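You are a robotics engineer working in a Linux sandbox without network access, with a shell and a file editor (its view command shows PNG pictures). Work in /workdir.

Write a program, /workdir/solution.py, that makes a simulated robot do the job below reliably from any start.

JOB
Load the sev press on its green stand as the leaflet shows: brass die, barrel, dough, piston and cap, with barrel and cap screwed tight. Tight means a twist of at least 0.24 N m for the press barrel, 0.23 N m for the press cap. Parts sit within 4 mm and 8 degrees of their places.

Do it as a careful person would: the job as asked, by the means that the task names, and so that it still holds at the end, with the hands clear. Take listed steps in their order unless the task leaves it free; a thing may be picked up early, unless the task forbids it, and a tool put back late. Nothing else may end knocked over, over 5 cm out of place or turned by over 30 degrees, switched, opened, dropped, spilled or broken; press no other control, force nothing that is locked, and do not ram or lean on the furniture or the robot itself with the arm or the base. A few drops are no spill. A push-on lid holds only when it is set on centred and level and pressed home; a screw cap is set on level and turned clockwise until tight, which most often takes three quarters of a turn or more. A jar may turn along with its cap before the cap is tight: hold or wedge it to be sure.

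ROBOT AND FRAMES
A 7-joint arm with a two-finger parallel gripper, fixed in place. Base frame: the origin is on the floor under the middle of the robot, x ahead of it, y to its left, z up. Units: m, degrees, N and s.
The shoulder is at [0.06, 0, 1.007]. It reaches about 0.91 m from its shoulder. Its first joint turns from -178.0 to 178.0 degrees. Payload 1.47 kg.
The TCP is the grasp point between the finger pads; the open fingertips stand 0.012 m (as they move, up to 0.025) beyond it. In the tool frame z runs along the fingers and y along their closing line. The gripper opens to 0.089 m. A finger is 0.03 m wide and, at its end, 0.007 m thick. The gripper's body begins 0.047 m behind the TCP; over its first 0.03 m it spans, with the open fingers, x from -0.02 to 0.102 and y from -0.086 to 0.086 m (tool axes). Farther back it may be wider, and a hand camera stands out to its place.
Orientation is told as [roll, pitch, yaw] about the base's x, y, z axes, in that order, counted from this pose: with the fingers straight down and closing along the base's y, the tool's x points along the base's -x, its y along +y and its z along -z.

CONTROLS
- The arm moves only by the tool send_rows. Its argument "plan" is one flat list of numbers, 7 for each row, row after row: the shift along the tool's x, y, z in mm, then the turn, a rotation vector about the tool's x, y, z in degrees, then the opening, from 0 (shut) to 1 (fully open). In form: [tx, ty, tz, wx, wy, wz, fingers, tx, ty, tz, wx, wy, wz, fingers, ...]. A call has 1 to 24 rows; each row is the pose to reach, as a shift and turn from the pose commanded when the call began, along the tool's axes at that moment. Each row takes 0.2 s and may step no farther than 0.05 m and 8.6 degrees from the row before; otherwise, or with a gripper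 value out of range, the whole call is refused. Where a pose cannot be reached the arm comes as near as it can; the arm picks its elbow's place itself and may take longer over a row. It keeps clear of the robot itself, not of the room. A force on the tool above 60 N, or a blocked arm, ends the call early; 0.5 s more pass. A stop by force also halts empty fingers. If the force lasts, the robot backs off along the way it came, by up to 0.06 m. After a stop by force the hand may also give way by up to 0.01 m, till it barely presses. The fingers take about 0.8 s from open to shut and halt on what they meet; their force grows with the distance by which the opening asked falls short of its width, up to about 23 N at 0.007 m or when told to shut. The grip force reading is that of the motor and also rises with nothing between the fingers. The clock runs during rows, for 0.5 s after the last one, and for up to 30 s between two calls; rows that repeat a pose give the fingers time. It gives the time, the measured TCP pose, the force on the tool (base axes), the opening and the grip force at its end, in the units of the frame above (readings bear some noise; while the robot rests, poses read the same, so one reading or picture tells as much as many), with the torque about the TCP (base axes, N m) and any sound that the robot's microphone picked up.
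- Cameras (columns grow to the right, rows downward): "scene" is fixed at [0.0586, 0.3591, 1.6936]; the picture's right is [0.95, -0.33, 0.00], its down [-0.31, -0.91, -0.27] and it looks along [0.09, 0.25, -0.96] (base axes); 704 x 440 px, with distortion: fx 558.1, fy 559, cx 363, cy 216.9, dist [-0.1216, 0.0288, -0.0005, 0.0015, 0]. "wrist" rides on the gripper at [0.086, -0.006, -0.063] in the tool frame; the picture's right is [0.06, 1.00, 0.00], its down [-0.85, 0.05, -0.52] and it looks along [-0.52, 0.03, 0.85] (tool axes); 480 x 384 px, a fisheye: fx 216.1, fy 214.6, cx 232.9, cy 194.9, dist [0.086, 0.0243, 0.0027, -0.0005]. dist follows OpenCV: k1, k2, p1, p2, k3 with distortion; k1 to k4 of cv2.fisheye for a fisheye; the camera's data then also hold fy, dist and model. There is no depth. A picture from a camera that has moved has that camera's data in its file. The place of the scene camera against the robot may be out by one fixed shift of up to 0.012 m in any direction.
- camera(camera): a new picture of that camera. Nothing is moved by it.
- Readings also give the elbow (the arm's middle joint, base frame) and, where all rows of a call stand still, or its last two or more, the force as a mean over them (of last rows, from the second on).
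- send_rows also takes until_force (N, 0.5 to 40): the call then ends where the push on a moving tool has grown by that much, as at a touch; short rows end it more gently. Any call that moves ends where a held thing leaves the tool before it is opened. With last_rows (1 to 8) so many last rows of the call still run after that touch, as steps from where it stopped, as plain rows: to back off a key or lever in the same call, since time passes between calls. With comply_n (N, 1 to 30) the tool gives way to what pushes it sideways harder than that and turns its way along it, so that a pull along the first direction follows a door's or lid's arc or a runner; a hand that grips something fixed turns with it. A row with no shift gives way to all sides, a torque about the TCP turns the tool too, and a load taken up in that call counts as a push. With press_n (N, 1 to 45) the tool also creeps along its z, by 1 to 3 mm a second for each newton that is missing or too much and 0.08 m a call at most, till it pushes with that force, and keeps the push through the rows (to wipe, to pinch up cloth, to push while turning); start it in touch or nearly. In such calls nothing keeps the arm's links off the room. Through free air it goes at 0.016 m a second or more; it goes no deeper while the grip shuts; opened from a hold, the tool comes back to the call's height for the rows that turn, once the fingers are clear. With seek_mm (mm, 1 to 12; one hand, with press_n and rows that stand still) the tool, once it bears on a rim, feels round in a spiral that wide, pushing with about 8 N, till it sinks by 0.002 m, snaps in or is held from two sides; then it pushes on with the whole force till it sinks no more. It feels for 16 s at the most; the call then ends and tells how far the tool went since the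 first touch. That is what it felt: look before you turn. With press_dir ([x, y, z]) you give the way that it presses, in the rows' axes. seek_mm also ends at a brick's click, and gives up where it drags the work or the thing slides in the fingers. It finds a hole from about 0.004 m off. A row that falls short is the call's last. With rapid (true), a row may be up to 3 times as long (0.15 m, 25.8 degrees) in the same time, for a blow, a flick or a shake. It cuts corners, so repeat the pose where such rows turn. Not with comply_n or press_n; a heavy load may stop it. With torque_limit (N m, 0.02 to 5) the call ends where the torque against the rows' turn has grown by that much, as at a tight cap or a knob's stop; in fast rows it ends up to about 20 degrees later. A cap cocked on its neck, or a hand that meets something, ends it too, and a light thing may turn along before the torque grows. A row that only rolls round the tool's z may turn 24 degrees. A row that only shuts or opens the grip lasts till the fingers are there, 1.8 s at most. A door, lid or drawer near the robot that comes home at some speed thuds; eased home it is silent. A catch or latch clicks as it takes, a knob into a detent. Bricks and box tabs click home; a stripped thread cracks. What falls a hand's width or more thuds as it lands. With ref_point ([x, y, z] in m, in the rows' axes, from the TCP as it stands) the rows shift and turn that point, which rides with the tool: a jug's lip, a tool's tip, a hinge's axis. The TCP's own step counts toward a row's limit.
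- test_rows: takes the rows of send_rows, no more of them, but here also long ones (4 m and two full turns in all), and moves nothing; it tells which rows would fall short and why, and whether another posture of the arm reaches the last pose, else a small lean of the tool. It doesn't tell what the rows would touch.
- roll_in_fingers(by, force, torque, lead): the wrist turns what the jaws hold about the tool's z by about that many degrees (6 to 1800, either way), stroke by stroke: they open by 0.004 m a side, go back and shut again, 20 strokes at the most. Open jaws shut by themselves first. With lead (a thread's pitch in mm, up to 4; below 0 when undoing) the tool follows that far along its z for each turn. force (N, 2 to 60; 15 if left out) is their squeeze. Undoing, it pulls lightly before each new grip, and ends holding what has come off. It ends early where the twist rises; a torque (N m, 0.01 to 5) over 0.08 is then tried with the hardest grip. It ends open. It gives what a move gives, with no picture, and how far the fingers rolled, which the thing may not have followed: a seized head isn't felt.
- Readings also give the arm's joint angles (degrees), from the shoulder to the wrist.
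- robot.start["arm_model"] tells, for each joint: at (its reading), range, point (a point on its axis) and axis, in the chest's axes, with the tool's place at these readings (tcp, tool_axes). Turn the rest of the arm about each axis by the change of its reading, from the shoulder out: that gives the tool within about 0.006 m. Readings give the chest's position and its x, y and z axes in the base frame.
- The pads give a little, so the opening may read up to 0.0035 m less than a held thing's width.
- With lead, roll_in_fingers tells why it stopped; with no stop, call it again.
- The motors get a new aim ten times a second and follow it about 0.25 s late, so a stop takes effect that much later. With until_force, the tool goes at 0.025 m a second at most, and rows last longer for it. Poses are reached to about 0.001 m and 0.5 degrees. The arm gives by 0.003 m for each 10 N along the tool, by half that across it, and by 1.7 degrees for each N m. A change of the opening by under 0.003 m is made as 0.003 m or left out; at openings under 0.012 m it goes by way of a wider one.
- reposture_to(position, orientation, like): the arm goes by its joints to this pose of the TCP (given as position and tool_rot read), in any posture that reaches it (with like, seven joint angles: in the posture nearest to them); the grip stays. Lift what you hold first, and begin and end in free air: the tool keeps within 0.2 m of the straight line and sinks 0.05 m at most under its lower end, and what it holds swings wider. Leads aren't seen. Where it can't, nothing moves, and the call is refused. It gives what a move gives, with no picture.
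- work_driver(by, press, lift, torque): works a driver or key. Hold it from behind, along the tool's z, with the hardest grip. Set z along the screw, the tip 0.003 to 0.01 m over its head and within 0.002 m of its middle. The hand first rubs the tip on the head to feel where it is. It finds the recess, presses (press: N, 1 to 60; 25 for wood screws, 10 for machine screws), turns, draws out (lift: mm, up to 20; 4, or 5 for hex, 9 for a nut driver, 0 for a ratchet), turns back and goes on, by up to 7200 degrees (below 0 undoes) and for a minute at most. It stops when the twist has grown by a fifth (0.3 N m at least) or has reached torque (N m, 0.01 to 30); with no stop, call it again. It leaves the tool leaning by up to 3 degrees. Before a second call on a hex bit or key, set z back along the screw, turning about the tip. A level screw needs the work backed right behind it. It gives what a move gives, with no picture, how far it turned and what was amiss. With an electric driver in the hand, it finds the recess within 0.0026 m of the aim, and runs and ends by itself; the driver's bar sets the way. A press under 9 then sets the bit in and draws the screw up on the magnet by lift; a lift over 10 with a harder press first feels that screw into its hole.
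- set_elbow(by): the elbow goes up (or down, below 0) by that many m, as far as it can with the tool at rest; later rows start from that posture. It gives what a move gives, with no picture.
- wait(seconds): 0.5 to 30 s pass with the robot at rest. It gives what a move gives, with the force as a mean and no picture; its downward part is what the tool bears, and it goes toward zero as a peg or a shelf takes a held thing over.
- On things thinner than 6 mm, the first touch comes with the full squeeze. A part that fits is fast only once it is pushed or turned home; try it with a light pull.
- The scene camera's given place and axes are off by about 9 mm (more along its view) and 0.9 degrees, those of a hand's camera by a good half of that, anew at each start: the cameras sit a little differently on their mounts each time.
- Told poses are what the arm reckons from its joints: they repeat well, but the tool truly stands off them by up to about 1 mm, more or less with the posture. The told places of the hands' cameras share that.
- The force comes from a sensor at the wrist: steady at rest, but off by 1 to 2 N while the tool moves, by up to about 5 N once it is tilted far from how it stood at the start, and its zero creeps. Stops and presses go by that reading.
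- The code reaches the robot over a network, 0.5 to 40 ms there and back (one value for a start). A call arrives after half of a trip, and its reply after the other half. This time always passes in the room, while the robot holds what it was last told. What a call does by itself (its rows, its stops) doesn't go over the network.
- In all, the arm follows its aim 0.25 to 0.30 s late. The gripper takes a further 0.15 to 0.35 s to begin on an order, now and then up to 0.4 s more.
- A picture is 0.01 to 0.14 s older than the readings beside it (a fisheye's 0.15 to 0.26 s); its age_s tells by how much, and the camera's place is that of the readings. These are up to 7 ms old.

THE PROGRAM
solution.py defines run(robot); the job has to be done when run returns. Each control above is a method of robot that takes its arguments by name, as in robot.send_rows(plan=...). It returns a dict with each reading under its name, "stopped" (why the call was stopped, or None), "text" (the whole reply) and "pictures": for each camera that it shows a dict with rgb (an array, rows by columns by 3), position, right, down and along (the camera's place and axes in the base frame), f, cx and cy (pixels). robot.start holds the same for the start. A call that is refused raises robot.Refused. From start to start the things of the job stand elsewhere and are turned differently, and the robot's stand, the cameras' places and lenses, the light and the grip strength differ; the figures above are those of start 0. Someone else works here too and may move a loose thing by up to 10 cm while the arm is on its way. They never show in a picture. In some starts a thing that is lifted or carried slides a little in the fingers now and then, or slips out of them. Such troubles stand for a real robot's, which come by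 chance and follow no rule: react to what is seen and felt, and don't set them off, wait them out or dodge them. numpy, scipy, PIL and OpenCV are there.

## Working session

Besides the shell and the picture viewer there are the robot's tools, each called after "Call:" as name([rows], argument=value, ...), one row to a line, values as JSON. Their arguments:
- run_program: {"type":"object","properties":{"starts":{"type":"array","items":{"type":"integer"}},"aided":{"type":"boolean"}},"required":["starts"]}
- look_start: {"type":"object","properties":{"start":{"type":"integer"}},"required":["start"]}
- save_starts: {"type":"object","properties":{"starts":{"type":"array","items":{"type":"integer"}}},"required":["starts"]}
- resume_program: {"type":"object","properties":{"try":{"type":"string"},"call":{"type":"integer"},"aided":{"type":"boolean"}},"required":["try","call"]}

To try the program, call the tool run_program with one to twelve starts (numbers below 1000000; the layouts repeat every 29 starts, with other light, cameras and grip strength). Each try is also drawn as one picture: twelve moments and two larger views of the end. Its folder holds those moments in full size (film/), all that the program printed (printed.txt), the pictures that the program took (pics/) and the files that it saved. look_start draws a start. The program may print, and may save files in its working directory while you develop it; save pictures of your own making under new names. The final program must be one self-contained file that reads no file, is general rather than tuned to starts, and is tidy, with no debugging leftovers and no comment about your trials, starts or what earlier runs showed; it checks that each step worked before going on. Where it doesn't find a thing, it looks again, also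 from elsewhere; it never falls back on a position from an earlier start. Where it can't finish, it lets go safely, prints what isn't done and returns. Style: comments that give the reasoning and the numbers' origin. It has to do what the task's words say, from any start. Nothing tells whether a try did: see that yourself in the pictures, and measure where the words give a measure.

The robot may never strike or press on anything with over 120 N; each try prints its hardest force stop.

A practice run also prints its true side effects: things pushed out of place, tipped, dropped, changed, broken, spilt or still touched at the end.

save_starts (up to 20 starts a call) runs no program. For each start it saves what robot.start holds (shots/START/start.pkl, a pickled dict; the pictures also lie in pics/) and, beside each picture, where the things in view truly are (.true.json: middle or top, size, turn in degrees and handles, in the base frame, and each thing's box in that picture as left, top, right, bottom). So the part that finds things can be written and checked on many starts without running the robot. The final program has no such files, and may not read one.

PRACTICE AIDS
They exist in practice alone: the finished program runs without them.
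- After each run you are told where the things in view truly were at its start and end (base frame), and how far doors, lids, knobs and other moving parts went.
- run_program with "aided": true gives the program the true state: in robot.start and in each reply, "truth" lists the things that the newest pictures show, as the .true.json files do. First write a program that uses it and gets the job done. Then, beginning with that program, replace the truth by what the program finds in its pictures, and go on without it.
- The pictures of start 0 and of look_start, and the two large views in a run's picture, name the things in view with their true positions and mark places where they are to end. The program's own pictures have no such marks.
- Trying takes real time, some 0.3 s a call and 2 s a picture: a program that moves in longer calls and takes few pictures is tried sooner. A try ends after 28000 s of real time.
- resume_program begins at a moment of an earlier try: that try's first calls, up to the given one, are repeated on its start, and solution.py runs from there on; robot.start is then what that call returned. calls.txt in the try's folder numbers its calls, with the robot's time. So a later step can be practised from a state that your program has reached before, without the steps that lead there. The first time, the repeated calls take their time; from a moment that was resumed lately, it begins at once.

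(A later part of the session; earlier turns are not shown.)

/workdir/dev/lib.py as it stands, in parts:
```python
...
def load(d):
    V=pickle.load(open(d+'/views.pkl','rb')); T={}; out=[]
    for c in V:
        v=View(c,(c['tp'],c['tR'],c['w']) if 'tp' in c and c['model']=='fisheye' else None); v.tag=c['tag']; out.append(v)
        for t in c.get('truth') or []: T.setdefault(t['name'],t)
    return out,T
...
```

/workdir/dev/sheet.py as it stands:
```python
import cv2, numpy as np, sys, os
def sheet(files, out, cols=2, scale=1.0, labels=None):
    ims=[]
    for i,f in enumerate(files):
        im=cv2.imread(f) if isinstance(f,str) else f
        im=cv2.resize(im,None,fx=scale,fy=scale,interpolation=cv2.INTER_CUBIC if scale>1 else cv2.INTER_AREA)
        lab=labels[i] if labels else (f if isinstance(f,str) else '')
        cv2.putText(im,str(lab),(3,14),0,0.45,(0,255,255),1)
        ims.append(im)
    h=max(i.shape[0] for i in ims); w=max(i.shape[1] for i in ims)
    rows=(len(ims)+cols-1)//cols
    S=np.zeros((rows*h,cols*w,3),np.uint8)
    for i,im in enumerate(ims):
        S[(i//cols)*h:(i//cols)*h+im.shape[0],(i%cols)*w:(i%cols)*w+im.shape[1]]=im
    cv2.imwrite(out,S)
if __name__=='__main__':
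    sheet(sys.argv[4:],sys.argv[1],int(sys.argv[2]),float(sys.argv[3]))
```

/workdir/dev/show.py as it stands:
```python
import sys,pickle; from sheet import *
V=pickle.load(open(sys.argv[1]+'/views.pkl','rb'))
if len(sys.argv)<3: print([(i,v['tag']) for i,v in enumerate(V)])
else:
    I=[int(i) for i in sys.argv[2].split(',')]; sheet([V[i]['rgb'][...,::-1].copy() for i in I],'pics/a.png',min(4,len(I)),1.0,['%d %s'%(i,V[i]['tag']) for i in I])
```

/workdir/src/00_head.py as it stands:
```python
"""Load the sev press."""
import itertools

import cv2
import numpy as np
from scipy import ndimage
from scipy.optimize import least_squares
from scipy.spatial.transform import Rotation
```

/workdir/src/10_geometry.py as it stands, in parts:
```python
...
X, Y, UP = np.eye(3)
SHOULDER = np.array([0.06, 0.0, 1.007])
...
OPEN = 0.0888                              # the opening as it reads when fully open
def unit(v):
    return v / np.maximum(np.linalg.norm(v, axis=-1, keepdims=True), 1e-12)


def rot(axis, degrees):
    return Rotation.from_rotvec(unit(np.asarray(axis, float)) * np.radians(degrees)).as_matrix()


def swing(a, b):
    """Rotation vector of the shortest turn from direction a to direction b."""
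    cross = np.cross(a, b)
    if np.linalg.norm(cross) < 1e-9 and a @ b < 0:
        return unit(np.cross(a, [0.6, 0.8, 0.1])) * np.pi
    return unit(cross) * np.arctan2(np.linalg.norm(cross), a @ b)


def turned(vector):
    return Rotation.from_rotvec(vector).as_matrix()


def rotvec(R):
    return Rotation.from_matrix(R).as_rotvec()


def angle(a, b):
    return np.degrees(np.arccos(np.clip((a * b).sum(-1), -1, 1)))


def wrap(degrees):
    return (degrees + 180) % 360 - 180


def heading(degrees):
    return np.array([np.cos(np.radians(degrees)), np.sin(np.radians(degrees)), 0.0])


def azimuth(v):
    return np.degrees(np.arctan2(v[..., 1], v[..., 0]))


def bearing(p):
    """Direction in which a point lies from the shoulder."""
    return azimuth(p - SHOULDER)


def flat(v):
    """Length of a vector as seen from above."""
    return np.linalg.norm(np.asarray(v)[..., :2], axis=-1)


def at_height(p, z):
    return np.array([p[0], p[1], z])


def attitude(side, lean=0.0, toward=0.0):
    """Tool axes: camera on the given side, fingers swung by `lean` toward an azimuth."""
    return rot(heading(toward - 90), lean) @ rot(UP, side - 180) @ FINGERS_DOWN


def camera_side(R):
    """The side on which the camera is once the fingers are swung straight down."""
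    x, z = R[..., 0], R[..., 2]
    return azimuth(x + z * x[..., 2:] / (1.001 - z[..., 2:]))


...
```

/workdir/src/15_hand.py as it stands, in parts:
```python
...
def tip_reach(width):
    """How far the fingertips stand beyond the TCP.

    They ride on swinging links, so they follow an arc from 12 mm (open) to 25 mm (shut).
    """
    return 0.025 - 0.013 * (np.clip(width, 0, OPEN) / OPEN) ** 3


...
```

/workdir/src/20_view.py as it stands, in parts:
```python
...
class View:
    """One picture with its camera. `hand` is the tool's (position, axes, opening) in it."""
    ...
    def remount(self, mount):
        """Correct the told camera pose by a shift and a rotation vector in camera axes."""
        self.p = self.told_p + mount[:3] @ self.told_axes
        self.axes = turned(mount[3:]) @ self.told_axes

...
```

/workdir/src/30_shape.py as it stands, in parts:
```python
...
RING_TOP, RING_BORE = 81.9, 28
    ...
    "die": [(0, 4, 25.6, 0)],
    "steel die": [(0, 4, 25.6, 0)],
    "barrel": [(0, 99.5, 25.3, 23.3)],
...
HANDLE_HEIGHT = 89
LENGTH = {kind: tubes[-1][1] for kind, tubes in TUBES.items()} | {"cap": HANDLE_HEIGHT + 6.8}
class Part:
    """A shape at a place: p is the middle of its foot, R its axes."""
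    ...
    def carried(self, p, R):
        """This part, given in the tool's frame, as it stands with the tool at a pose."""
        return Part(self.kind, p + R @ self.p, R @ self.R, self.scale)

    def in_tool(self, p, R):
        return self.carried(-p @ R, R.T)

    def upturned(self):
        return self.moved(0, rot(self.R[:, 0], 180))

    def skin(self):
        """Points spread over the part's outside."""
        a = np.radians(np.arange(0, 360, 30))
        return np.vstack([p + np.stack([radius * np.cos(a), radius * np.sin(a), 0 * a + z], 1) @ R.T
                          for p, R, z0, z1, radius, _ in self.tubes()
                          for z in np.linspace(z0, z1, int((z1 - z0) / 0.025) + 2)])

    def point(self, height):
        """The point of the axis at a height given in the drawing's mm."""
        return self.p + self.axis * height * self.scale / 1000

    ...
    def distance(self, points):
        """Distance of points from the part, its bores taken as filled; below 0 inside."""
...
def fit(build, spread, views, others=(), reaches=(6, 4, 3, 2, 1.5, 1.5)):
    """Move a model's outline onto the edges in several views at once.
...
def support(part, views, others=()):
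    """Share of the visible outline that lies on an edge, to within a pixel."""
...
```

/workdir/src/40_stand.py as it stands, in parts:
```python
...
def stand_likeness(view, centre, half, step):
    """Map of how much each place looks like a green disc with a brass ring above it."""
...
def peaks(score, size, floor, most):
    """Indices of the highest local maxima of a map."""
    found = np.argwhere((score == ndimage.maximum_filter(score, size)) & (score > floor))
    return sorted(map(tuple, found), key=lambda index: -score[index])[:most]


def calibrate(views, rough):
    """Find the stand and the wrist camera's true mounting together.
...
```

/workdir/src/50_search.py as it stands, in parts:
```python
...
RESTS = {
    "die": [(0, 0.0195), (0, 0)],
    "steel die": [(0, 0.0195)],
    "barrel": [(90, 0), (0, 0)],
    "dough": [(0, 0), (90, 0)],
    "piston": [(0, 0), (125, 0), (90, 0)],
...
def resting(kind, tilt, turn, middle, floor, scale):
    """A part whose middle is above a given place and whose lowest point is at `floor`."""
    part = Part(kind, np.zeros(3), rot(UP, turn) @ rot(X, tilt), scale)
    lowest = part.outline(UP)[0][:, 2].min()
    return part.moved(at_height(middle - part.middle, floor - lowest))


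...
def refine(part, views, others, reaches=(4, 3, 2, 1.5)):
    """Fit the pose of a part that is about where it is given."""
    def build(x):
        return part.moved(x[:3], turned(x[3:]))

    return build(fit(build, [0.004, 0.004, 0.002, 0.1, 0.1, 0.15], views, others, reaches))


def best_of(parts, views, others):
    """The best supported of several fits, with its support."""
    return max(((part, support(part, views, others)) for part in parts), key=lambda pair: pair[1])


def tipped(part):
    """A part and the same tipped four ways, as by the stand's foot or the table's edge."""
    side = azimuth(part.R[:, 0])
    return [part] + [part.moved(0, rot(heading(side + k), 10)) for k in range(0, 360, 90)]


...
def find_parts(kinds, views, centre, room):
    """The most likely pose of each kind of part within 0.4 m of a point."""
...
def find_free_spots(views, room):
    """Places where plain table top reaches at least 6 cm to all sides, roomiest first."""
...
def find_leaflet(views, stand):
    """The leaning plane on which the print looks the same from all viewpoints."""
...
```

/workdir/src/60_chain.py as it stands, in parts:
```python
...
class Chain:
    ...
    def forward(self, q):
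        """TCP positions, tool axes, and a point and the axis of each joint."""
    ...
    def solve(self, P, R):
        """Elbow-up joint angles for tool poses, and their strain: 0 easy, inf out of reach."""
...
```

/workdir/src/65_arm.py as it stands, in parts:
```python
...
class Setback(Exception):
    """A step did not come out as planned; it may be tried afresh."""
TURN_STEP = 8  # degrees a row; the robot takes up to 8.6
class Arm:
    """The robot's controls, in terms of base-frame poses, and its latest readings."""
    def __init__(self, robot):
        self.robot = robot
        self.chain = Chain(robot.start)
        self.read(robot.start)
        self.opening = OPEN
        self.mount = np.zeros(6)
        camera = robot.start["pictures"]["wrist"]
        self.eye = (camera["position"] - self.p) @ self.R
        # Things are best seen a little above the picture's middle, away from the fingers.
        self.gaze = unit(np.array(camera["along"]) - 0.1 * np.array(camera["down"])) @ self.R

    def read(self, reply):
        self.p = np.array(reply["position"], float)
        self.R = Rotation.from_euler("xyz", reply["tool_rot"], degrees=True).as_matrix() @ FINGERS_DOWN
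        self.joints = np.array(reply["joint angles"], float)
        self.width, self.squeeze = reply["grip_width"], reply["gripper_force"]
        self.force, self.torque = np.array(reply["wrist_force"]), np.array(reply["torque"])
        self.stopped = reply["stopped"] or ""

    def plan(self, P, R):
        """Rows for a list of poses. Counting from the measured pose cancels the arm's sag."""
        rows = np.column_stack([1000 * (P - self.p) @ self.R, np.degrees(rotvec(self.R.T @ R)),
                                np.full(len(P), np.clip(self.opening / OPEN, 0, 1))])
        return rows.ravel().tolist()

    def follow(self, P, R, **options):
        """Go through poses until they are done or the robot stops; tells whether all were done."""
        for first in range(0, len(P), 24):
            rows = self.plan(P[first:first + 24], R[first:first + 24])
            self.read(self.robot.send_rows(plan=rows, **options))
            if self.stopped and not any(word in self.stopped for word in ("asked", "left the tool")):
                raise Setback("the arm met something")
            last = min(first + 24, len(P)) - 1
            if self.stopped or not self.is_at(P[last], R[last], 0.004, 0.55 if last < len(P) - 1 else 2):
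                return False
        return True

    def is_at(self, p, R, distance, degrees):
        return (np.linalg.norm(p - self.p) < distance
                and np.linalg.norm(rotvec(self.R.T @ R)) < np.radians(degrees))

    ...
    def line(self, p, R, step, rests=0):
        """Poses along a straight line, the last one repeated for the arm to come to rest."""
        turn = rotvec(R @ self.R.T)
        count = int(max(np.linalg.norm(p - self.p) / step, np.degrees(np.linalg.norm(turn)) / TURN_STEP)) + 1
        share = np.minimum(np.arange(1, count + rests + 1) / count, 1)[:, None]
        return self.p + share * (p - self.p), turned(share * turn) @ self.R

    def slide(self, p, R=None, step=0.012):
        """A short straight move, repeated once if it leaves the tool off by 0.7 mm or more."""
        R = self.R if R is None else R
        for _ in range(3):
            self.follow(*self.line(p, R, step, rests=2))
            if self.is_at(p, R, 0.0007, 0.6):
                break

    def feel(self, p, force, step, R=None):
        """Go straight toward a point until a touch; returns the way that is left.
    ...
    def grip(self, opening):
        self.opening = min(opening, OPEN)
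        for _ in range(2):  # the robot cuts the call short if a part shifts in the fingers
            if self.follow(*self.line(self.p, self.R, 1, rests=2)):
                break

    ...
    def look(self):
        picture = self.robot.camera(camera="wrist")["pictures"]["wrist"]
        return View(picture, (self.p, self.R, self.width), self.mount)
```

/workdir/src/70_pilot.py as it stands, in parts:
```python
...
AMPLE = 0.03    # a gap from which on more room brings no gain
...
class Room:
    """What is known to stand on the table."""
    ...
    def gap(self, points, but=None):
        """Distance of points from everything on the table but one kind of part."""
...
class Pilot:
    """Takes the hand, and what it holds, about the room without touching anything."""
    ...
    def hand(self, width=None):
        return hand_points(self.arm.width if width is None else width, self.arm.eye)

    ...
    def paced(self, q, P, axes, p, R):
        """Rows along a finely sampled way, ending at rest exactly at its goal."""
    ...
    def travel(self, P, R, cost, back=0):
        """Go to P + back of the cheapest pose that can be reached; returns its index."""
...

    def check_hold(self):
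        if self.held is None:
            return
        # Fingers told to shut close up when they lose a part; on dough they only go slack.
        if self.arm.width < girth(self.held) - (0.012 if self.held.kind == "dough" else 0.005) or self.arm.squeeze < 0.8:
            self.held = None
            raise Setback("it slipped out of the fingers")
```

```bash
cd /workdir && python - <<'E'
s=open('src/65_arm.py').read()
a=s.index("        for first in range(0, len(P), 24):"); b=s.index("    def is_at")
s=s[:a]+'''        for first in range(0, max(len(P) - 1, 1), 23):  # calls overlap by a row
            rows = P[first:first + 24], R[first:first + 24]
            self.read(self.robot.send_rows(plan=self.plan(*rows), **options))
            if self.stopped and not any(word in self.stopped for word in ("asked", "left the tool")):
                raise Setback("the arm met something")
            if self.stopped or not self.is_at(rows[0][-1], rows[1][-1], 0.004, 2):
                return False
        return True

'''+s[b:]
open('src/65_arm.py','w').write(s)
s=open('src/70_pilot.py').read()
s=s.replace('''    def check_hold(self):''','''    def swivel(self, p, R):
        """Turn the hand on the spot, whichever way round its joints allow."""
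        arm = self.arm
        q = np.linspace(arm.joints, arm.chain.solve(p[None], R[None])[0][0], 100)
        axes = self.paced(q, *arm.chain.forward(q)[:2], p, R)[1]
        arm.follow(np.linspace(arm.p, p, len(axes)), axes)
        arm.slide(p, R)

    def look_from(self, p, R):
        """A picture from a pose, or from the nearest one within reach."""
        pulls = np.arange(-0.2, 0.3, 0.02)
        P, R = p - pulls[:, None] * heading(bearing(p)), np.tile(R, (len(pulls), 1, 1))
        self.travel(P, R, self.cost(P, R) + 50 * np.abs(pulls))
        return self.arm.look()

    def overview(self, centre):
        """Five pictures from above the leaflet's height that cover 0.35 m round a point."""
        views = []
        for ahead, left, lean in ((-0.17, -0.08, 10), (-0.04, -0.13, 25), (-0.04, 0.03, 25),
                                  (-0.04, 0.19, 25), (-0.17, 0.12, 10)):
            p = at_height(centre + rot(UP, bearing(centre)) @ [ahead, left, 0], self.room.table + 0.31)
            views.append(self.look_from(p, attitude(bearing(centre), lean, bearing(centre))))
        return views

    def close_views(self, part):
        """Two pictures of a place from about 0.2 m, their lines of sight well apart."""
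        arm, out = self.arm, bearing(part.middle)
        choices = np.array(list(itertools.product((0.2, 0.25, 0.31), (0, 15, 30, 45), range(-140, 141, 20))))
        R = np.array([attitude(out + side, lean, out) for _, lean, side in choices])
        sights = R @ arm.gaze
        eyes = part.middle - choices[:, :1] * sights
        P = eyes - R @ arm.eye
        cost = self.cost(P, R) + choices @ [8, 0.005, 0] + angle(sights, -UP) / 100
        lines = np.linspace(part.middle, eyes, 12, axis=1)[:, 3:]
        cost += 2 * (1 - self.room.gap(lines, part.kind).min(1) / AMPLE)
        cost[self.room.gap(P[:, None] + self.hand() @ R.transpose(0, 2, 1)).min(1) < 0.02] = np.inf
        views = []
        for _ in range(2):
            turn = np.abs(choices[:, 2] - wrap(camera_side(arm.R) - bearing(arm.p)))
            index = self.travel(P, R, cost + turn / 1000)
            views.append(arm.look())
            cost += np.maximum(40 - angle(sights, sights[index]), 0) / 10
        return views

    def check_hold(self):''')
open('src/70_pilot.py','w').write(s)
E
cat > src/68_grips.py <<'E'


# ---------------------------------------------------------------- grips

GIRTH = {"die": 51.2, "barrel": 51.2, "dough": 42.4, "piston": 15.2, "cap": 9.2}

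# Ways to hold each part, best first: (least and most slant between the fingers and the way
# down the part's axis, height of the grip on the axis, mm that the fingertips pass it by).
# The slant is also the hand's lean once the part is upright.
GRIPS = {
    "die": [(0, 30, 2, 3), (0, 20, 2, 1), (10, 20, 2, -1.5)],
    "barrel": [(50, 130, 50, 16), (50, 130, 50, 9), (0, 130, 70, 13), (50, 180, 30, 13)],
    "dough": [(0, 30, 58, 9), (40, 90, 46, 12)],
    "piston": [(0, 20, 25, 10), (0, 110, 27, 6)],
    "cap": [(40, 140, 52, 10), (40, 140, 56, 6)],
}


def girth(part):
    return GIRTH[part.kind] * part.scale / 1000


def tool_axes(fingers, closing):
    return np.stack([np.cross(closing, fingers), closing, fingers], -1)


def grips(part, most_lean):
    """Tool poses that hold a part, what speaks against each, and a name for how it holds."""
    # Rolls count from straight down for a lying part, from outward for a standing one.
    first = -UP if abs(part.axis[2]) < 0.8 else heading(bearing(part.middle))
    first = unit(first - part.axis * (first @ part.axis))
    across = turned(np.radians(np.arange(0, 360, 10))[:, None] * part.axis) @ first
    found = []
    for rank, (least, most, height, depth) in enumerate(GRIPS[part.kind]):
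        for slant, side in itertools.product(range(least, most + 1, 10), (1, -1)):
            fingers = across * np.sin(np.radians(slant)) - part.axis * np.cos(np.radians(slant))
            for R in tool_axes(fingers, side * np.cross(part.axis, across)):
                lean = angle(R[:, 2], -UP)
                if lean <= most_lean:
                    p = part.point(height) + R[:, 2] * (depth / 1000 - tip_reach(girth(part)))
                    found.append((p, R, 0.3 * rank + lean / 100 + abs(R[2, 1]), (rank, slant, side)))
    P, R, cost, holds = zip(*found)
    return np.array(P), np.array(R), np.array(cost), holds
E
cat > src/80_job.py <<'E'


# ---------------------------------------------------------------- the job

ORDER = ("die", "barrel", "dough", "piston", "cap")
SCREWED = ("barrel", "cap")

# Heights over the table in the drawing's mm: the mouth that a part has to enter, where its
# foot comes to rest, and for the screwed parts where it is once tight. Their threads catch
# 7 to 8 mm up, which takes about two and a half turns.
BARREL_TOP = 173.5
MOUTH = {"die": RING_TOP, "barrel": RING_TOP, "dough": BARREL_TOP, "piston": BARREL_TOP, "cap": BARREL_TOP}
SEAT = {"die": 69.5, "barrel": 81.5, "dough": 73.5, "piston": 140, "cap": 169.5}
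HOME = {"barrel": 73.7, "cap": 162.5}
PITCH = 0.003
HOVER = 0.025  # a part is looked at this far above the mouth before it is lowered
TIGHT = 0.36   # N m: the 0.24 asked for, with half as much again for the sensor's error


class Job:
    def __init__(self, robot):
        self.arm, self.room = Arm(robot), Room()
        self.pilot = Pilot(self.arm, self.room)
        self.stand = None
        self.todo = list(ORDER)

    def drawn_height(self, p):
        return 1000 * (p[2] - self.room.table) / self.stand.scale

    def on_axis(self, kind, height):
        return Part(kind, self.stand.point(height), np.eye(3), self.stand.scale)

    # ---- looking

    def find_stand(self):
        """Spot the stand with the scene camera, then make sure of it with the hand's."""
        arm = self.arm
        arm.grip(OPEN)
        for aside in (0, 50, -100):
            if aside:  # the arm may be hiding it
                out = np.clip(bearing(arm.p) + aside, -120, 120)
                self.pilot.look_from(SHOULDER + 0.35 * heading(out) + 0.1 * UP, attitude(out))
            scene = View(arm.robot.camera(camera="scene")["pictures"]["scene"])
            grid, score = stand_likeness(scene, SHOULDER, 0.8, 0.004)
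            if any(self.measure_stand(grid[cell]) for cell in peaks(score, 25, 0.005, 3)):
                return
        raise Setback("the stand was not found")

    def measure_stand(self, guess):
        pilot, room = self.pilot, self.room
        over = pilot.overview(guess)
        grids, scores = zip(*(stand_likeness(view, guess, 0.3, 0.004) for view in over))
        agreed = np.median([ndimage.maximum_filter(score, 3) for score in scores], 0)
        if agreed.max() < 0.03:
            return False
        rough = Part("stand", grids[0].reshape(-1, 3)[agreed.argmax()], np.eye(3), 1)
        room.press, room.leaflet = [rough], find_leaflet(over[1:4], rough)
        around = [pilot.look_from(rough.point(160), attitude(bearing(rough.p) + side))
                  for side in (140, 50, -50, -140)]
        self.stand, mount = calibrate(around + over[1:4], rough.p)
        if support(self.stand, around) < 0.55:
            return False
        self.arm.mount = mount
        for view in over:
            view.remount(mount)
        room.table, room.press = self.stand.p[2], [self.stand]
        room.leaflet = find_leaflet(over[1:4], self.stand)
        self.take_stock(over + around, self.stand.p)
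        return True

    def take_stock(self, views, centre):
        self.room.loose.update(find_parts(self.todo + ["steel die"], views, centre, self.room))
        self.room.spots = find_free_spots(views, self.room) or self.room.spots

    def locate(self, kind):
        """The pose of a loose part from close by; the table is searched anew if it is gone."""
        room = self.room
        out = rot(UP, bearing(self.stand.p))
        for ahead, left in ((0, 0), (0, 0), (0, 0.25), (0, -0.2), (-0.15, 0), (0.1, 0)):
            if kind in room.loose:
                views, others = self.pilot.close_views(room.loose[kind]), room.others(kind)
                part, share = best_of([refine(guess, views, others, (8, 5, 3, 2, 1.5))
                                       for guess in tipped(room.loose[kind])], views, others)
                if share > 0.5:
                    room.loose[kind] = part
                    return views
            before = room.loose.pop(kind, None)
            centre = self.stand.p + out @ [ahead, left, 0]
            self.take_stock(self.pilot.overview(centre), centre)
            if kind == "barrel" and before and kind in room.loose and room.loose[kind].axis @ before.axis < 0:
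                room.loose[kind] = room.loose[kind].upturned()  # keep what is known of its ends
        raise Setback("it was not found")

    def sight_held(self):
        """Look at the part in the fingers and note how it has slid; tells whether it has."""
        arm, held = self.arm, self.pilot.held
        views, others = [arm.look()], self.room.press
        pads = (tip_reach(arm.width) - 0.012) * UP

        def slid(x):  # between flat pads it can only slide along them, pivot and spin
            return held.moved(x[:3], turned(x[3] * Y) @ turned(x[4] * held.axis), pads)

        def attempt(start):
            x = start + fit(lambda x: slid(start + x).carried(arm.p, arm.R),
                            [0.002, 0.0005, 0.002, 0.05, 0.1], views, others, (8, 5, 3, 2, 1.5))
            return support(slid(x).carried(arm.p, arm.R), views, others), x

        share, x = attempt(np.zeros(5))
        if share < 0.65:
            down = unit(-arm.R[2] * [1, 0, 1])
            for drop, pivot in itertools.product((0, 0.005, 0.01), (0, -0.2, 0.2, -0.4, 0.4)):
                other = attempt(np.r_[drop * down, pivot, 0])
                if other[0] > share + 0.05:
                    share, x = other
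        seen = slid(x * [1, 0, 1, 1, 1])
        # One picture is good to about 1.5 mm and 3 degrees, no better than the grip itself.
        moved = share > 0.4 and (np.linalg.norm(seen.p - held.p) > 0.002 or angle(seen.axis, held.axis) > 3)
        if moved:
            self.pilot.held = seen
        return moved

    # ---- taking and putting

    def settings(self, held):
        """Tool poses that have a held part upright just over its mouth, their costs and exits."""
        level = turned(swing(self.arm.R @ held.axis, UP)) @ self.arm.R
        R = turned(np.radians(np.arange(0, 360, 10))[:, None] * UP) @ level
        P = self.stand.point(MOUTH[held.kind]) + HOVER * UP - R @ held.p
        # A barrel may sink to the die. The other parts end with the fingertips on the mouth.
        lowest = P - (HOVER + (0.008 if held.kind in SCREWED else -0.01)) * UP
        cost = self.pilot.cost(lowest, R, P - lowest, girth(held), held.kind)
        exits = np.zeros_like(P)
        if held.kind in SCREWED:
            exits = -0.06 * (R[:, :, 2] if held.kind == "barrel" else unit(R[:, :, 2] * [1, 1, 0]))
            cost = np.maximum(cost, self.pilot.cost(lowest + exits, R, 0, girth(held) + 0.02, held.kind))
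        return P, R, cost, exits

    def choose_grip(self, part):
        """Grips on a part, costed for taking it and for setting it in, and the opening to use."""
        pilot, room = self.pilot, self.room
        P, R, cost, holds = grips(part, 92 if part.middle[2] > room.table + 0.1 else 52)
        if part.kind == "die" and "steel die" in room.loose:  # close across the rest, not along it
            cost += np.abs(R[:, :, 1] @ unit(room.loose["steel die"].p - part.p))
        shut = P[:, None] + pilot.hand(girth(part) + 0.004) @ R.transpose(0, 2, 1)
        fits = part.distance(shut).min(1) > 0.001
        P, R, cost, holds = P[fits], R[fits], cost[fits], np.array(holds)[fits]
        openings = girth(part) + np.array([0.013, 0.007])
        costs = [pilot.cost(P, R, -0.075 * R[:, :, 2], opening, part.kind) for opening in openings]
        narrow = int((cost + costs[1]).min() + 0.5 < (cost + costs[0]).min())
        cost += costs[narrow]
        # A hold from which the part cannot be set in is still good for laying it down afresh.
        then, best = np.full(len(P), np.nan), np.inf
        for index in np.argsort(cost):
            if cost[index] >= best:
                break
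            if np.isnan(then[index]):
                setting = self.settings(part.in_tool(P[index], R[index]))[2].min()
                then[(holds == holds[index]).all(1)] = min(setting, 4)
            best = min(best, cost[index] + then[index])
        return P, R, cost + np.nan_to_num(then, nan=4), openings[narrow]

    def pick(self, kind):
        arm, pilot, room = self.arm, self.pilot, self.room
        views = self.locate(kind)
        planned, others = room.loose[kind], room.others(kind)
        P, R, cost, opening = self.choose_grip(planned)
        index = pilot.travel(P, R, cost, -0.075 * R[:, :, 2])
        last = [arm.look()]
        part = refine(planned, views + last, others)
        if support(refine(part, last, others, (3, 2, 1.5)), last, others) < 0.35:
            raise Setback("it has been moved")
        p, R = P[index] + part.middle - planned.middle, R[index]
        arm.grip(opening)
        short = arm.feel(p, 5, 0.004, R)
        if short > 0.006:
            arm.slide(p - 0.075 * R[:, 2], R)
            del room.loose[kind]
            raise Setback("something is in the fingers' way")
        if not arm.stopped:
            arm.slide(p, R)
        if kind == "dough":
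            self.squeeze_gently(girth(part))
        else:
            arm.grip(0)
        if arm.squeeze < 1.5 or not -0.01 < arm.width - girth(part) < 0.005 or arm.width < 0.004:
            arm.grip(opening + 0.01)
            arm.slide(p - 0.075 * R[:, 2], R)
            raise Setback("the fingers missed it")
        # Closing has centred the part and squared it with the pads.
        held = part.in_tool(arm.p, arm.R)
        held = held.moved(-held.middle[1] * Y, turned(swing(held.axis, unit(held.axis * [1, 0, 1]))))
        pilot.held = held
        del room.loose[kind]
        arm.slide(arm.p + 0.035 * UP, step=0.005)
        pilot.check_hold()
        self.sight_held()

    def squeeze_gently(self, width):
        """Hold the dough with 3 to 5 N: it weighs about 1 N and keeps a dent from 7 N on."""
        for squash in np.arange(0.003, 0.0105, 0.001):
            self.arm.grip(width - squash + 0.004)  # the fingers make no step under 3 mm
            self.arm.grip(width - squash)
            if self.arm.squeeze > 3.3:
                break

    def hover(self):
        """Bring the held part upright over its mouth; gives that pose and the way out later."""
        for _ in range(3):
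            P, R, cost, exits = self.settings(self.pilot.held)
            turn = np.linalg.norm(rotvec(R @ self.arm.R.T), axis=1)
            index = self.pilot.travel(P, R, cost + 0.05 * turn)
            if not self.sight_held():
                break
        return P[index], R[index], exits[index]

    def set_in(self, kind):
        """Lower the held part into or onto the press and let go of it."""
        arm, pilot = self.arm, self.pilot
        # Threads are tried past where they catch. The piston is not pushed onto the dough.
        aim = SEAT[kind] + {"barrel": -10, "cap": -5, "piston": 1.5}.get(kind, 0)
        enough = SEAT[kind] + 2.5 if kind in SCREWED else MOUTH[kind] + (9 if kind == "die" else -5)
        offsets = [0 * UP] * 2 + [r * heading(a) for r in (0.0015, 0.003) for a in range(0, 360, 60)]
        sunk = 0
        for offset in offsets:
            above, R, way_out = self.hover()
            mouth = above + offset - HOVER * UP
            arm.slide(mouth + 0.012 * UP, R)
            arm.feel(mouth + (aim - MOUTH[kind]) * self.stand.scale / 1000 * UP,
                     *((2, 0.002) if kind in ("dough", "piston") else (3.5, 0.001)), R)
            pilot.check_hold()
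            foot = self.drawn_height(pilot.held.carried(arm.p, arm.R).p)
            missed = kind in SCREWED and foot < SEAT[kind] - 3.5
            sunk += missed
            if foot < enough and (not missed or sunk == 2):
                break
            arm.slide(above + offset, R, step=0.005)
        else:
            raise Setback("it would not go in")
        arm.grip(girth(pilot.held) + {"piston": 0.004, "die": 0.01}.get(kind, 0.02))
        pilot.held = None
        arm.slide(arm.p + way_out if kind in SCREWED else at_height(arm.p, above[2]), R, step=0.008)

    def put_down(self):
        """Lay the held part on a free spot, from where it can be taken in a better way."""
        arm, pilot, room = self.arm, self.pilot, self.room
        held = pilot.held
        tilt = RESTS[held.kind][0][0]
        spins = (0, 180) if held.kind == "cap" else range(0, 360, 10) if tilt else (0,)
        poses = []
        for spot, turn in itertools.product(room.spots[:25], range(0, 360, 20)):
            part = resting(held.kind, tilt, turn, spot, room.table, held.scale)
            R = min((rot(part.axis, spin) @ part.R @ held.R.T for spin in spins), key=lambda R: R[2, 2])
            if R[2, 2] < -0.55 and room.gap(part.skin()).min() > 0.015:
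                # Mid-reach and crosswise, the hand can later lean toward either end.
                cost = 5 * abs(flat(spot - SHOULDER) - 0.55) + 0.5 * abs(part.axis @ heading(bearing(spot)))
                poses.append((part.p - R @ held.p, R, cost, part))
        if not poses:
            raise Setback("there is no place to put it down")
        P, R, cost, parts = (np.array(column) for column in zip(*poses))
        index = pilot.travel(P, R, cost + pilot.cost(P, R, 0.06 * UP), 0.06 * UP)
        arm.feel(P[index] + 0.008 * UP, 3, 0.004)
        arm.feel(P[index] - 0.006 * UP, 3, 0.001)
        if not arm.stopped:
            raise Setback("the table was not felt")
        arm.grip(girth(held) + 0.013)
        pilot.held, room.loose[held.kind] = None, parts[index]
        arm.slide(arm.p + 0.06 * UP)

    # ---- checking and screwing

    def probe(self, kind, lowest):
        """Feel down the press's axis with shut fingers; the height of what they meet, or None."""
        arm, out = self.arm, bearing(self.stand.p)
        leans, sides = np.array(list(itertools.product((0, 10), range(-120, 121, 30)))).T
        R = np.array([attitude(out + side, lean, out) for lean, side in zip(leans, sides)])
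        # Leaning fingers fit the barrel best with their middle, not their tips, on its axis.
        P = self.stand.point(MOUTH[kind]) + 0.035 * UP - 0.008 * R[:, :, 2]
        turn = np.linalg.norm(rotvec(R @ arm.R.T), axis=1)
        index = self.pilot.travel(P, R, self.pilot.cost(P, R, 0, 0) + leans / 8 + 0.1 * turn)
        arm.grip(0)
        arm.slide(P[index], R[index])
        below = (self.pilot.hand(0) @ R[index].T)[:, 2].min() * UP
        end = at_height(P[index], self.stand.point(lowest)[2]) - below
        if arm.feel(end + 0.011 * UP, 2, 0.003) < 0.002:
            arm.feel(end, 1.5, 0.0006)
        height = self.drawn_height(arm.p + below) if arm.stopped else None
        arm.slide(P[index], R[index])
        arm.grip(OPEN)
        return height

    def centre_die(self):
        """Nudge a die that hangs on the ring's edge inward, from three pairs of sides."""
        arm, out = self.arm, bearing(self.stand.p)
        width = girth(self.on_axis("die", 0)) + 0.002
        p = self.stand.point(RING_TOP) + (tip_reach(width) + 0.0012) * UP
        for side in (60, 0, -60):
            self.pilot.swivel(p + 0.02 * UP, attitude(out + side))
            arm.feel(p, 3, 0.003)
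            arm.grip(width)
            arm.grip(OPEN)
        arm.slide(p + 0.02 * UP)

    def lies_inside(self, kind):
        """Whether the die, the dough or the piston is felt at its height in the press."""
        top = SEAT[kind] + {"dough": 66}.get(kind, LENGTH[kind])
        for _ in range(3):
            height = self.probe(kind, top - 6)
            if height is None or height < top + 3.5:
                return height is not None
            if kind == "die":
                self.centre_die()
        raise Stuck("it sits too high in the press")

    def sight_on_press(self, kind):
        """The barrel or cap as it is seen standing on the press, or None."""
        room = self.room
        room.loose[kind] = self.on_axis(kind, SEAT[kind])
        views = self.pilot.close_views(room.loose[kind])
        guesses = [self.on_axis(kind, height).moved(0, rot(UP, spin)) for height in (SEAT[kind], HOME[kind])
                   for spin in range(0, 180 if kind == "cap" else 1, 15)]
        part, share = best_of([refine(guess, views, room.press, (6, 4, 3, 2, 1.5)) for guess in guesses],
                              views, room.press)
        if share < 0.45:
            del room.loose[kind]
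            return None
        room.loose[kind] = part
        return part

    def strokes(self, part, back):
        """Clockwise strokes round a part on the press: their poses, lengths and costs."""
        out, cap = bearing(self.stand.p), part.kind == "cap"
        hub = at_height(self.stand.p, part.point(HANDLE_HEIGHT if cap else 86)[2])
        turns = turned(-np.radians(TURN_STEP) * np.arange(28)[:, None] * UP)
        # At full stretch the hand only gets there leaning, and then sweeps part of a cone.
        choices = list(itertools.product((0, 12, 22, 32), (130, 90, 60, 40), (1, -1)))
        R = []
        for lean, ahead, side in choices:
            fingers = attitude(0, lean, out + ahead)[:, 2]
            bar = part.R[:, 0] * [1, 1, 0] if cap else heading(out + ahead)
            R.append(turns @ tool_axes(fingers, side * unit(np.cross(fingers, bar))))
        R = np.array(R)
        P = hub + R[..., 2] * (0.008 - tip_reach(girth(part)))
        flat_P, flat_R = P.reshape(-1, 3), R.reshape(-1, 3, 3)
        good = self.pilot.cost(flat_P, flat_R, 0, OPEN, part.kind).reshape(P.shape[:2]) < 1.6
        lengths = good.cumprod(1).sum(1) - 4  # the last four steps are kept for tightening
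        cost = self.pilot.cost(P[:, 0], R[:, 0], -back * R[:, 0, :, 2], OPEN, part.kind)
        cost += np.array(choices)[:, 0] / 2 - lengths
        return P, R, lengths, np.where(lengths > 2, cost, np.inf)

    def twist(self):
        """The torque on the hand about the press's axis; a tight thread gives below zero."""
        return self.arm.torque[2] + np.cross(self.arm.p - self.stand.p, self.arm.force)[2]

    def tighten(self, zero):
        """Turn on in small steps up to the full twist, let go, and give the twist reached."""
        arm, twists = self.arm, []
        for _ in range(15):
            twists.append(self.twist())
            if abs(twists[-1] - zero) > TIGHT or (len(twists) > 5 and abs(twists[-1] - zero) < 0.1):
                break
            turn = rot(UP, -2)
            arm.follow(*arm.line(self.stand.p + turn @ (arm.p - self.stand.p), turn @ arm.R, 1, rests=1))
        arm.grip(OPEN)
        return np.abs(np.array(twists) - self.twist()).max()

    def screw(self, part):
        """Screw a part down stroke by stroke; tells whether it came tight."""
        arm, pilot = self.arm, self.pilot
        P, R, lengths, cost = self.strokes(part, 0.035)
        index = pilot.travel(P[:, 0], R[:, 0], cost, -0.035 * R[:, 0, :, 2])
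        if arm.feel(P[index, 0], 4, 0.004, R[index, 0]) > 0.004:
            raise Setback("the fingers did not get round it")
        arm.slide(P[index, 0], R[index, 0])
        total, stalls = 0, 0
        while total < 1300 and stalls < 4:  # a thread that has caught is home well before that
            zero = self.twist()
            arm.grip(0)
            if arm.width < 0.006:
                raise Setback("the fingers missed it")
            start, count = arm.R, lengths[index]
            lead = np.arange(count)[:, None] * UP * PITCH * TURN_STEP / 360
            arm.follow(arm.p + P[index, :count] - P[index, 0] - lead,
                       R[index, :count] @ R[index, 0].T @ start, torque_limit=0.15)
            done = (20 - azimuth(arm.R @ start[0])) % 360 - 20
            total += done
            if arm.stopped:
                stalls += 1
                # Smooth pads may slip on the barrel short of the full twist. The cap's
                # handle cannot, and the twist given to the cap passes through the barrel.
                if self.tighten(zero) > (TIGHT - 0.05 if part.kind == "cap" else 0.2):
                    break
            arm.grip(OPEN)
            part = part.moved(-UP * PITCH * done / 360, rot(UP, azimuth(arm.R @ start[0])))
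            self.room.loose[part.kind] = part
            P, R, lengths, cost = self.strokes(part, 0)
            index = cost.argmin()
            pilot.swivel(P[index, 0], R[index, 0])
        tight = total < 1300 and stalls < 4
        arm.slide(arm.p - 0.035 * arm.R[:, 2])
        return tight

    def screwed_on(self, kind):
        """Screw on the barrel or cap if it stands on the press; whether it ended tight and home."""
        part = self.sight_on_press(kind)
        if part is None or angle(part.axis, UP) > 6:
            return False
        # The barrel's ends look alike, but only one takes the stand's thread; the other sinks.
        caught = kind == "cap" or self.drawn_height(part.p) > (SEAT[kind] + HOME[kind]) / 2
        if not (caught and self.screw(part)):
            if kind == "barrel":
                self.room.loose[kind] = part.upturned()
            return False
        part = self.sight_on_press(kind)
        if part is None or self.drawn_height(part.p) > HOME[kind] + 3.5:
            raise Stuck("it went tight before it was home")
        self.room.press.append(self.room.loose.pop(kind))
        return True

    # ---- the sequence

    def free_hand(self):
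        """Put down whatever is held and open the fingers."""
        if self.pilot.held:
            self.put_down()
        self.arm.grip(OPEN)

    def load(self, kind):
        for _ in range(8):
            lifted = False
            try:
                self.free_hand()
                self.pick(kind)
                lifted = True
                self.set_in(kind)
            except Setback as why:
                print(f"{kind}: {why}")
            try:
                if lifted and not self.pilot.held:  # even a part that slipped may have gone in
                    self.arm.grip(OPEN)
                    if self.screwed_on(kind) if kind in SCREWED else self.lies_inside(kind):
                        return
            except Setback as why:
                print(f"{kind}: {why}")
        raise Stuck("it could not be put in")

    def withdraw(self):
        out = bearing(self.arm.p)
        self.pilot.look_from(at_height(SHOULDER + 0.42 * heading(out), self.room.table + 0.36), attitude(out))


class Stuck(Exception):
    """The job cannot go on."""


def run(robot):
    job = Job(robot)
    try:
        job.find_stand()
        while job.todo:
            job.load(job.todo[0])
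            print(f"{job.todo.pop(0)}: done")
    except (Stuck, Setback, robot.Refused) as why:
        print(f"Stopped at the {job.todo[0]}: {why}. Not done: {', '.join(job.todo)}.")
    for step in (job.free_hand, job.withdraw):
        with contextlib.suppress(Setback, robot.Refused):
            step()
E
sed -i 's/^import itertools/import contextlib\nimport itertools/' src/00_head.py
cat > dev/wrap.py <<'E'


# ======== development logging (not part of the final program)
import builtins, pickle, time, sys, traceback
np.set_printoptions(precision=4, suppress=True, linewidth=200)
_LOG = open('log.txt', 'w'); _S = dict(n=0, t=0, views=[], T={}, job=None, depth=0)
_N = {'die':'brass sev die','barrel':'press barrel','dough':'gram flour dough','piston':'press piston','cap':'press cap','steel die':'steel gathiya die'}
def _say(*a): builtins.print('%3d %4.0f' % (_S['n'], _S['t']), *a, file=_LOG, flush=True)
def print(*a): builtins.print(*a); _say('PRINT', *a)
class _Robot:
    def __init__(s, r): s.r = r; s.start = r.start; s.Refused = r.Refused
    def __getattr__(s, name):
        f = getattr(s.r, name)
        def g(**kw):
            try: o = f(**kw)
            except s.Refused as e: _say('REFUSED', name, str(e)[:200]); raise
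            finally: _S['n'] += 1
            _S['t'] = o.get('t', _S['t'])
            if name == 'camera':
                _S['T'] = {t['name']: t for t in o.get('truth') or []}; a = _S['job'].arm
                c = dict(o['pictures'][kw['camera']]); c.update(tag=sys._getframe(2).f_code.co_name, tp=a.p, tR=a.R, w=a.width, truth=o.get('truth'), mount=a.mount, n=_S['n'])
                h = _S['job'].pilot.held; c['held'] = h and (h.kind, h.p, h.R, h.scale)
                _S['views'].append(c)
            elif name == 'test_rows':
                if o.get('would fall short'): _say('  test', o['would fall short'][:140])
            else:
                sh = [v for k, v in o.items() if 'reach' in k]
                if o['stopped'] or sh or 'sound' in o['text'] or 'heard' in o['text']:
                    _say('  stop', (o['stopped'] or '')[11:60], str(sh)[:130] if sh else '', o['position'], 'F', o['wrist_force'], 'Tz', o['torque'][2], 'w', o['grip_width'], o['gripper_force'], {k: v for k, v in o.items() if 'sound' in k or 'heard' in k} or '', o['joint angles'] if sh else '')
            return o
        return g
def _cmp(part):
    if part is None: return 'None'
    t = _S['T'].get(_N[part.kind])
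    return '%s %s tilt %.0f ' % (part.kind, part.middle.round(3), angle(part.axis, UP)) + ('err %s true tilt %s' % ((1000 * (part.middle - t['centre'])).round(1), t['tilt']) if t else '')
def _after(cls, name, note):
    f = getattr(cls, name)
    def g(self, *a, **k):
        t0 = time.process_time(); r = f(self, *a, **k); _say(name, note(self, r, *a), '(%.0fs)' % (time.process_time() - t0) if time.process_time() - t0 > 3 else ''); return r
    setattr(cls, name, g)
_after(Job, 'measure_stand', lambda j, r, g: (r, j.stand and j.stand.p, j.stand and round(float(j.stand.scale), 3), j.stand and round(float(flat(j.stand.p - SHOULDER)), 3)))
_after(Job, 'take_stock', lambda j, r, *a: '; '.join('%s %s %.0f' % (k, p.middle.round(3), angle(p.axis, UP)) for k, p in j.room.loose.items()) + ' spots %d' % len(j.room.spots))
_after(Job, 'locate', lambda j, r, k: _cmp(j.room.loose[k]) + ' sup %.2f v%d' % (support(j.room.loose[k], r, j.room.others(k)), len(_S['views']) - 1))
_after(Job, 'choose_grip', lambda j, r, p: 'cost %.2f slant %.0f lean %.0f cam %.2f open %.3f' % (r[2].min(), angle(r[1][r[2].argmin()][:, 2], -p.axis), angle(r[1][r[2].argmin()][:, 2], -UP), r[1][r[2].argmin()][:, 0] @ p.axis, r[3]))
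_after(Job, 'sight_held', lambda j, r: '%s %s w %.4f %.1f v%d %s' % (r, _cmp(j.pilot.held.carried(j.arm.p, j.arm.R)), j.arm.width, j.arm.squeeze, len(_S['views']) - 1, _S.pop('fit', '')))
_after(Job, 'squeeze_gently', lambda j, r, w: (round(w, 4), j.arm.opening, j.arm.width, j.arm.squeeze))
_after(Job, 'probe', lambda j, r, k, l: (k, r and round(float(r), 1), l + 6))
_after(Job, 'sight_on_press', lambda j, r, k: _cmp(r) + (' foot %.1f' % j.drawn_height(r.p) if r else '') + ' v%d' % (len(_S['views']) - 1))
_after(Job, 'tighten', lambda j, r, *a: np.round(r, 2))
_after(Job, 'screw', lambda j, r, p: r)
_after(Job, 'put_down', lambda j, r: '')
def _trace(frame, event, arg):
    n = frame.f_code.co_name
    if event == 'return' and n in ('sight_held', 'set_in', 'screw', 'tighten', 'pick', 'sight_on_press', 'measure_stand'):
        L = frame.f_locals
        if n == 'sight_held' and 'x' in L: _S['fit'] = 'sup %.2f x %s' % (L['share'], (L['x'] * [1000, 1000, 1000, 57, 57]).round(1))
        else: _say('   ', n, {k: np.round(L[k], 3).tolist() for k in ('foot', 'sunk', 'offset', 'total', 'stalls', 'twists', 'zero', 'short', 'share') if k in L})
_init = Job.__init__
def _i(self, robot): _init(self, robot); _S['job'] = self
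Job.__init__ = _i
_run = run
def run(robot):
    mon = sys.monitoring; mon.use_tool_id(4, 'dev'); mon.register_callback(4, mon.events.PY_RETURN, lambda code, off, val: _trace(sys._getframe(1), 'return', val))
    for f in _CODES: mon.set_local_events(4, f, mon.events.PY_RETURN)
    try: _run(_Robot(robot))
    except Exception: _say(traceback.format_exc()); raise
    finally:
        j = _S['job']; _say('cpu %.0f pics %d' % (time.process_time(), len(_S['views'])))
        for c in _S['views']: c['rgb'] = cv2.imencode('.png', np.asarray(c['rgb'], np.uint8))[1]
        pickle.dump(_S['views'], open('views.pkl', 'wb'))
        if j.stand: pickle.dump((j.stand.p, j.stand.scale, j.arm.mount, j.room.leaflet.foot, azimuth(j.room.leaflet.axes[:, 0]), {k: v for k, v in robot.start.items()}), open('cal.pkl', 'wb'))
E
python - <<'E'
s=open('/workdir/dev/wrap.py').read()
s=s.replace("def _after(cls","_CODES = [f.__code__ for f in vars(Job).values() if hasattr(f, '__code__')]\ndef _after(cls")
open('/workdir/dev/wrap.py','w').write(s)
s=open('/workdir/dev/lib.py').read()
s=s.replace("    for c in V:\n        v=View(c,(c['tp'],c['tR'],c['w']) if 'tp' in c and c['model']=='fisheye' else None)","    for c in V:\n        if c['rgb'].ndim<3: c['rgb']=cv2.imdecode(c['rgb'],1)\n        v=View(c,(c['tp'],c['tR'],c['w']) if 'tp' in c and c['model']=='fisheye' else None,V[-1].get('mount',np.zeros(6)))")
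open('/workdir/dev/lib.py','w').write(s)
s=open('/workdir/dev/show.py').read()
s=s.replace("if len(sys.argv)<3","for c in V:\n    if c['rgb'].ndim<3: c['rgb']=cv2.imdecode(c['rgb'],1)\nif len(sys.argv)<3")
open('/workdir/dev/show.py','w').write(s)
E
cat > dev/t11.py <<'E'
from lib import *
C=pickle.load(open('dev/cal.pkl','rb'))
class Rb: pass
for k in [int(a) for a in sys.argv[1:]]:
    V,T=load('runs/005_start%d'%k); p,s,m=C[k]; W=[V[i] for i in (1,2,3,4,6,7,9)]; st=Part('stand',p,np.eye(3),s)
    for v in V[1:]: v.remount(m)
    r=Rb(); r.start=pickle.load(open('shots/%d/start.pkl'%k,'rb')); j=Job(r); j.stand=st; room=j.room; room.press=[st]; room.table=p[2]; room.leaflet=find_leaflet(W[:3],st)
    j.take_stock(W,p); print(k,'r %.2f'%flat(p-SHOULDER),len(room.loose),'spots',len(room.spots))
    for kind in ('die','barrel','flip','dough','piston','cap'):
        q=room.loose[kind] if kind!='flip' else j.on_axis('barrel',73.5).upturned(); t=time.time()
        P,R,c,o=j.choose_grip(q); i=c.argmin(); S=j.settings(q.in_tool(P[i],R[i]))
        print('   %-6s cost %.2f place %.2f slant %.0f lean %.0f cam %.1f h %.0f open %.0f'%(kind,c[i],S[2].min(),angle(R[i][:,2],-q.axis),angle(R[i][:,2],-UP),R[i][:,0]@q.axis,(P[i]-q.p)@q.axis*1000,1000*(o-girth(q))),'%.1fs'%(time.time()-t))
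        room.loose.pop(kind,None)
        if kind=='flip': room.press.append(j.on_axis('barrel',73.5))
E
(python dev/t11.py 0 1 5 6 > /tmp/a.txt 2>&1 & python dev/t11.py 11 12 15 25 > /tmp/b.txt 2>&1; wait; cat /tmp/a.txt /tmp/b.txt); grep -h -o "'would fall short': '[^(]*" runs/005*/printed.txt | sort | uniq -c; grep -h "'text'" runs/005*/printed.txt | cut -c1-150 | sort | uniq -c | sort -rn | head -4
```

```text
0 r 0.59 6 spots 0
   die    cost 0.47 place 0.28 slant 0 lean 1 cam -0.0 h 21 open 13 1.4s
   barrel cost 0.22 place 0.03 slant 90 lean 0 cam 1.0 h 54 open 13 0.9s
   flip   cost 1.05 place 0.17 slant 100 lean 80 cam 1.0 h 53 open 13 3.3s
   dough  cost 0.00 place 0.00 slant 0 lean 0 cam -0.0 h 77 open 13 0.8s
   piston cost 0.44 place 0.09 slant 20 lean 19 cam -0.3 h 41 open 13 0.6s
   cap    cost 0.63 place 0.00 slant 90 lean 4 cam -1.0 h 61 open 13 0.5s
1 r 0.65 6 spots 1
   die    cost 0.62 place 0.28 slant 0 lean 1 cam 0.0 h 21 open 13 1.4s
   barrel cost 0.35 place 0.04 slant 90 lean 1 cam 1.0 h 51 open 13 1.0s
   flip   cost 1.31 place 0.33 slant 100 lean 80 cam 1.0 h 49 open 13 4.0s
   dough  cost 0.09 place 0.00 slant 10 lean 8 cam -0.2 h 73 open 13 0.7s
   piston cost 0.19 place 0.06 slant 0 lean 0 cam 0.0 h 40 open 13 1.2s
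   cap    cost 0.40 place 0.07 slant 100 lean 2 cam -1.0 h 50 open 13 0.5s
5 r 0.51 6 spots 11
   die    cost 0.41 place 0.28 slant 0 lean 1 cam 0.0 h 21 open 13 1.5s
   barrel cost 3.94 place 0.00 slant 90 lean 20 cam 1.0 h 53 open 7 0.6s
   flip   cost 1.13 place 0.19 slant 100 lean 80 cam 1.0 h 52 open 13 3.4s
   dough  cost 0.02 place 0.00 slant 0 lean 2 cam -0.0 h 76 open 13 0.7s
   piston cost 0.31 place 0.07 slant 10 lean 10 cam -0.2 h 41 open 13 1.0s
   cap    cost 2.31 place 0.03 slant 100 lean 20 cam 1.0 h 53 open 13 0.5s
6 r 0.67 6 spots 0
   die    cost 0.55 place 0.32 slant 10 lean 12 cam 0.2 h 21 open 13 1.0s
   barrel cost 2.08 place 0.31 slant 100 lean 13 cam 1.0 h 48 open 13 1.8s
   flip   cost 1.36 place 0.30 slant 100 lean 80 cam 1.0 h 49 open 13 4.1s
   dough  cost 0.41 place 0.00 slant 10 lean 6 cam 0.2 h 73 open 13 0.5s
   piston cost 0.38 place 0.09 slant 10 lean 10 cam -0.2 h 40 open 13 1.3s
   cap    cost 0.39 place 0.07 slant 100 lean 6 cam 1.0 h 50 open 13 0.5s
11 r 0.63 6 spots 8
   die    cost 0.32 place 0.28 slant 0 lean 0 cam -0.0 h 21 open 13 1.3s
   barrel cost 0.60 place 0.04 slant 90 lean 10 cam 1.0 h 53 open 13 1.1s
   flip   cost 1.09 place 0.19 slant 100 lean 80 cam 1.0 h 52 open 13 3.2s
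   dough  cost 0.01 place 0.00 slant 0 lean 1 cam 0.0 h 76 open 13 0.7s
   piston cost 0.26 place 0.04 slant 0 lean 2 cam 0.0 h 42 open 13 1.0s
   cap    cost 0.43 place 0.05 slant 100 lean 6 cam -1.0 h 53 open 13 0.6s
12 r 0.67 6 spots 0
   die    cost 0.57 place 0.28 slant 0 lean 0 cam 0.0 h 22 open 13 1.3s
   barrel cost 0.23 place 0.05 slant 90 lean 2 cam 1.0 h 50 open 13 1.2s
   flip   cost 1.42 place 0.31 slant 100 lean 80 cam 1.0 h 49 open 13 3.7s
   dough  cost 0.11 place 0.00 slant 10 lean 11 cam -0.2 h 72 open 13 0.7s
   piston cost 0.36 place 0.09 slant 10 lean 10 cam -0.2 h 40 open 13 1.0s
   cap    cost 0.40 place 0.08 slant 100 lean 6 cam 1.0 h 49 open 13 0.7s
15 r 0.63 6 spots 0
   die    cost 0.60 place 0.32 slant 10 lean 11 cam 0.2 h 21 open 13 1.1s
   barrel cost 0.22 place 0.04 slant 90 lean 1 cam 1.0 h 50 open 13 0.8s
   flip   cost 2.19 place 0.26 slant 90 lean 90 cam -1.0 h 71 open 13 4.0s
   dough  cost 0.24 place 0.00 slant 0 lean 10 cam 0.0 h 73 open 13 0.7s
   piston cost 0.19 place 0.06 slant 0 lean 1 cam 0.0 h 40 open 13 0.9s
   cap    cost 0.87 place 0.07 slant 100 lean 12 cam 1.0 h 50 open 13 0.4s
25 r 0.58 6 spots 1
   die    cost 0.46 place 0.28 slant 0 lean 1 cam -0.0 h 22 open 13 1.2s
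   barrel cost 1.45 place 0.00 slant 80 lean 9 cam 1.0 h 69 open 7 0.9s
   flip   cost 2.67 place 0.21 slant 90 lean 90 cam -1.0 h 67 open 13 4.4s
   dough  cost 0.02 place 0.00 slant 0 lean 2 cam 0.0 h 70 open 13 0.9s
   piston cost 0.23 place 0.07 slant 0 lean 1 cam -0.0 h 39 open 13 1.0s
   cap    cost 0.44 place 0.11 slant 100 lean 7 cam 1.0 h 47 open 13 0.5s
      1 'would fall short': 'row 2, 3 
      3 'would fall short': 'row 3 
      1 {'stopped': None, 'text': 'would fall short: row 3 (row 3: joint 7 at its end (1 is at the shoulder); short by 0.148 m and 150.0 degrees; another post
      1 {'stopped': None, 'text': 'would fall short: row 3 (row 3: joint 7 at its end (1 is at the shoulder); short by 0.025 m and 25.0 degrees; another postu
      1 {'stopped': None, 'text': 'would fall short: row 3 (row 3: joint 7 at its end (1 is at the shoulder); short by 0.017 m and 18.0 degrees; another postu
      1 {'stopped': None, 'text': 'would fall short: row 2, 3 (row 2: the arm is stretched; short by 0.131 m and 0.0 degrees; another posture of the arm reach
```

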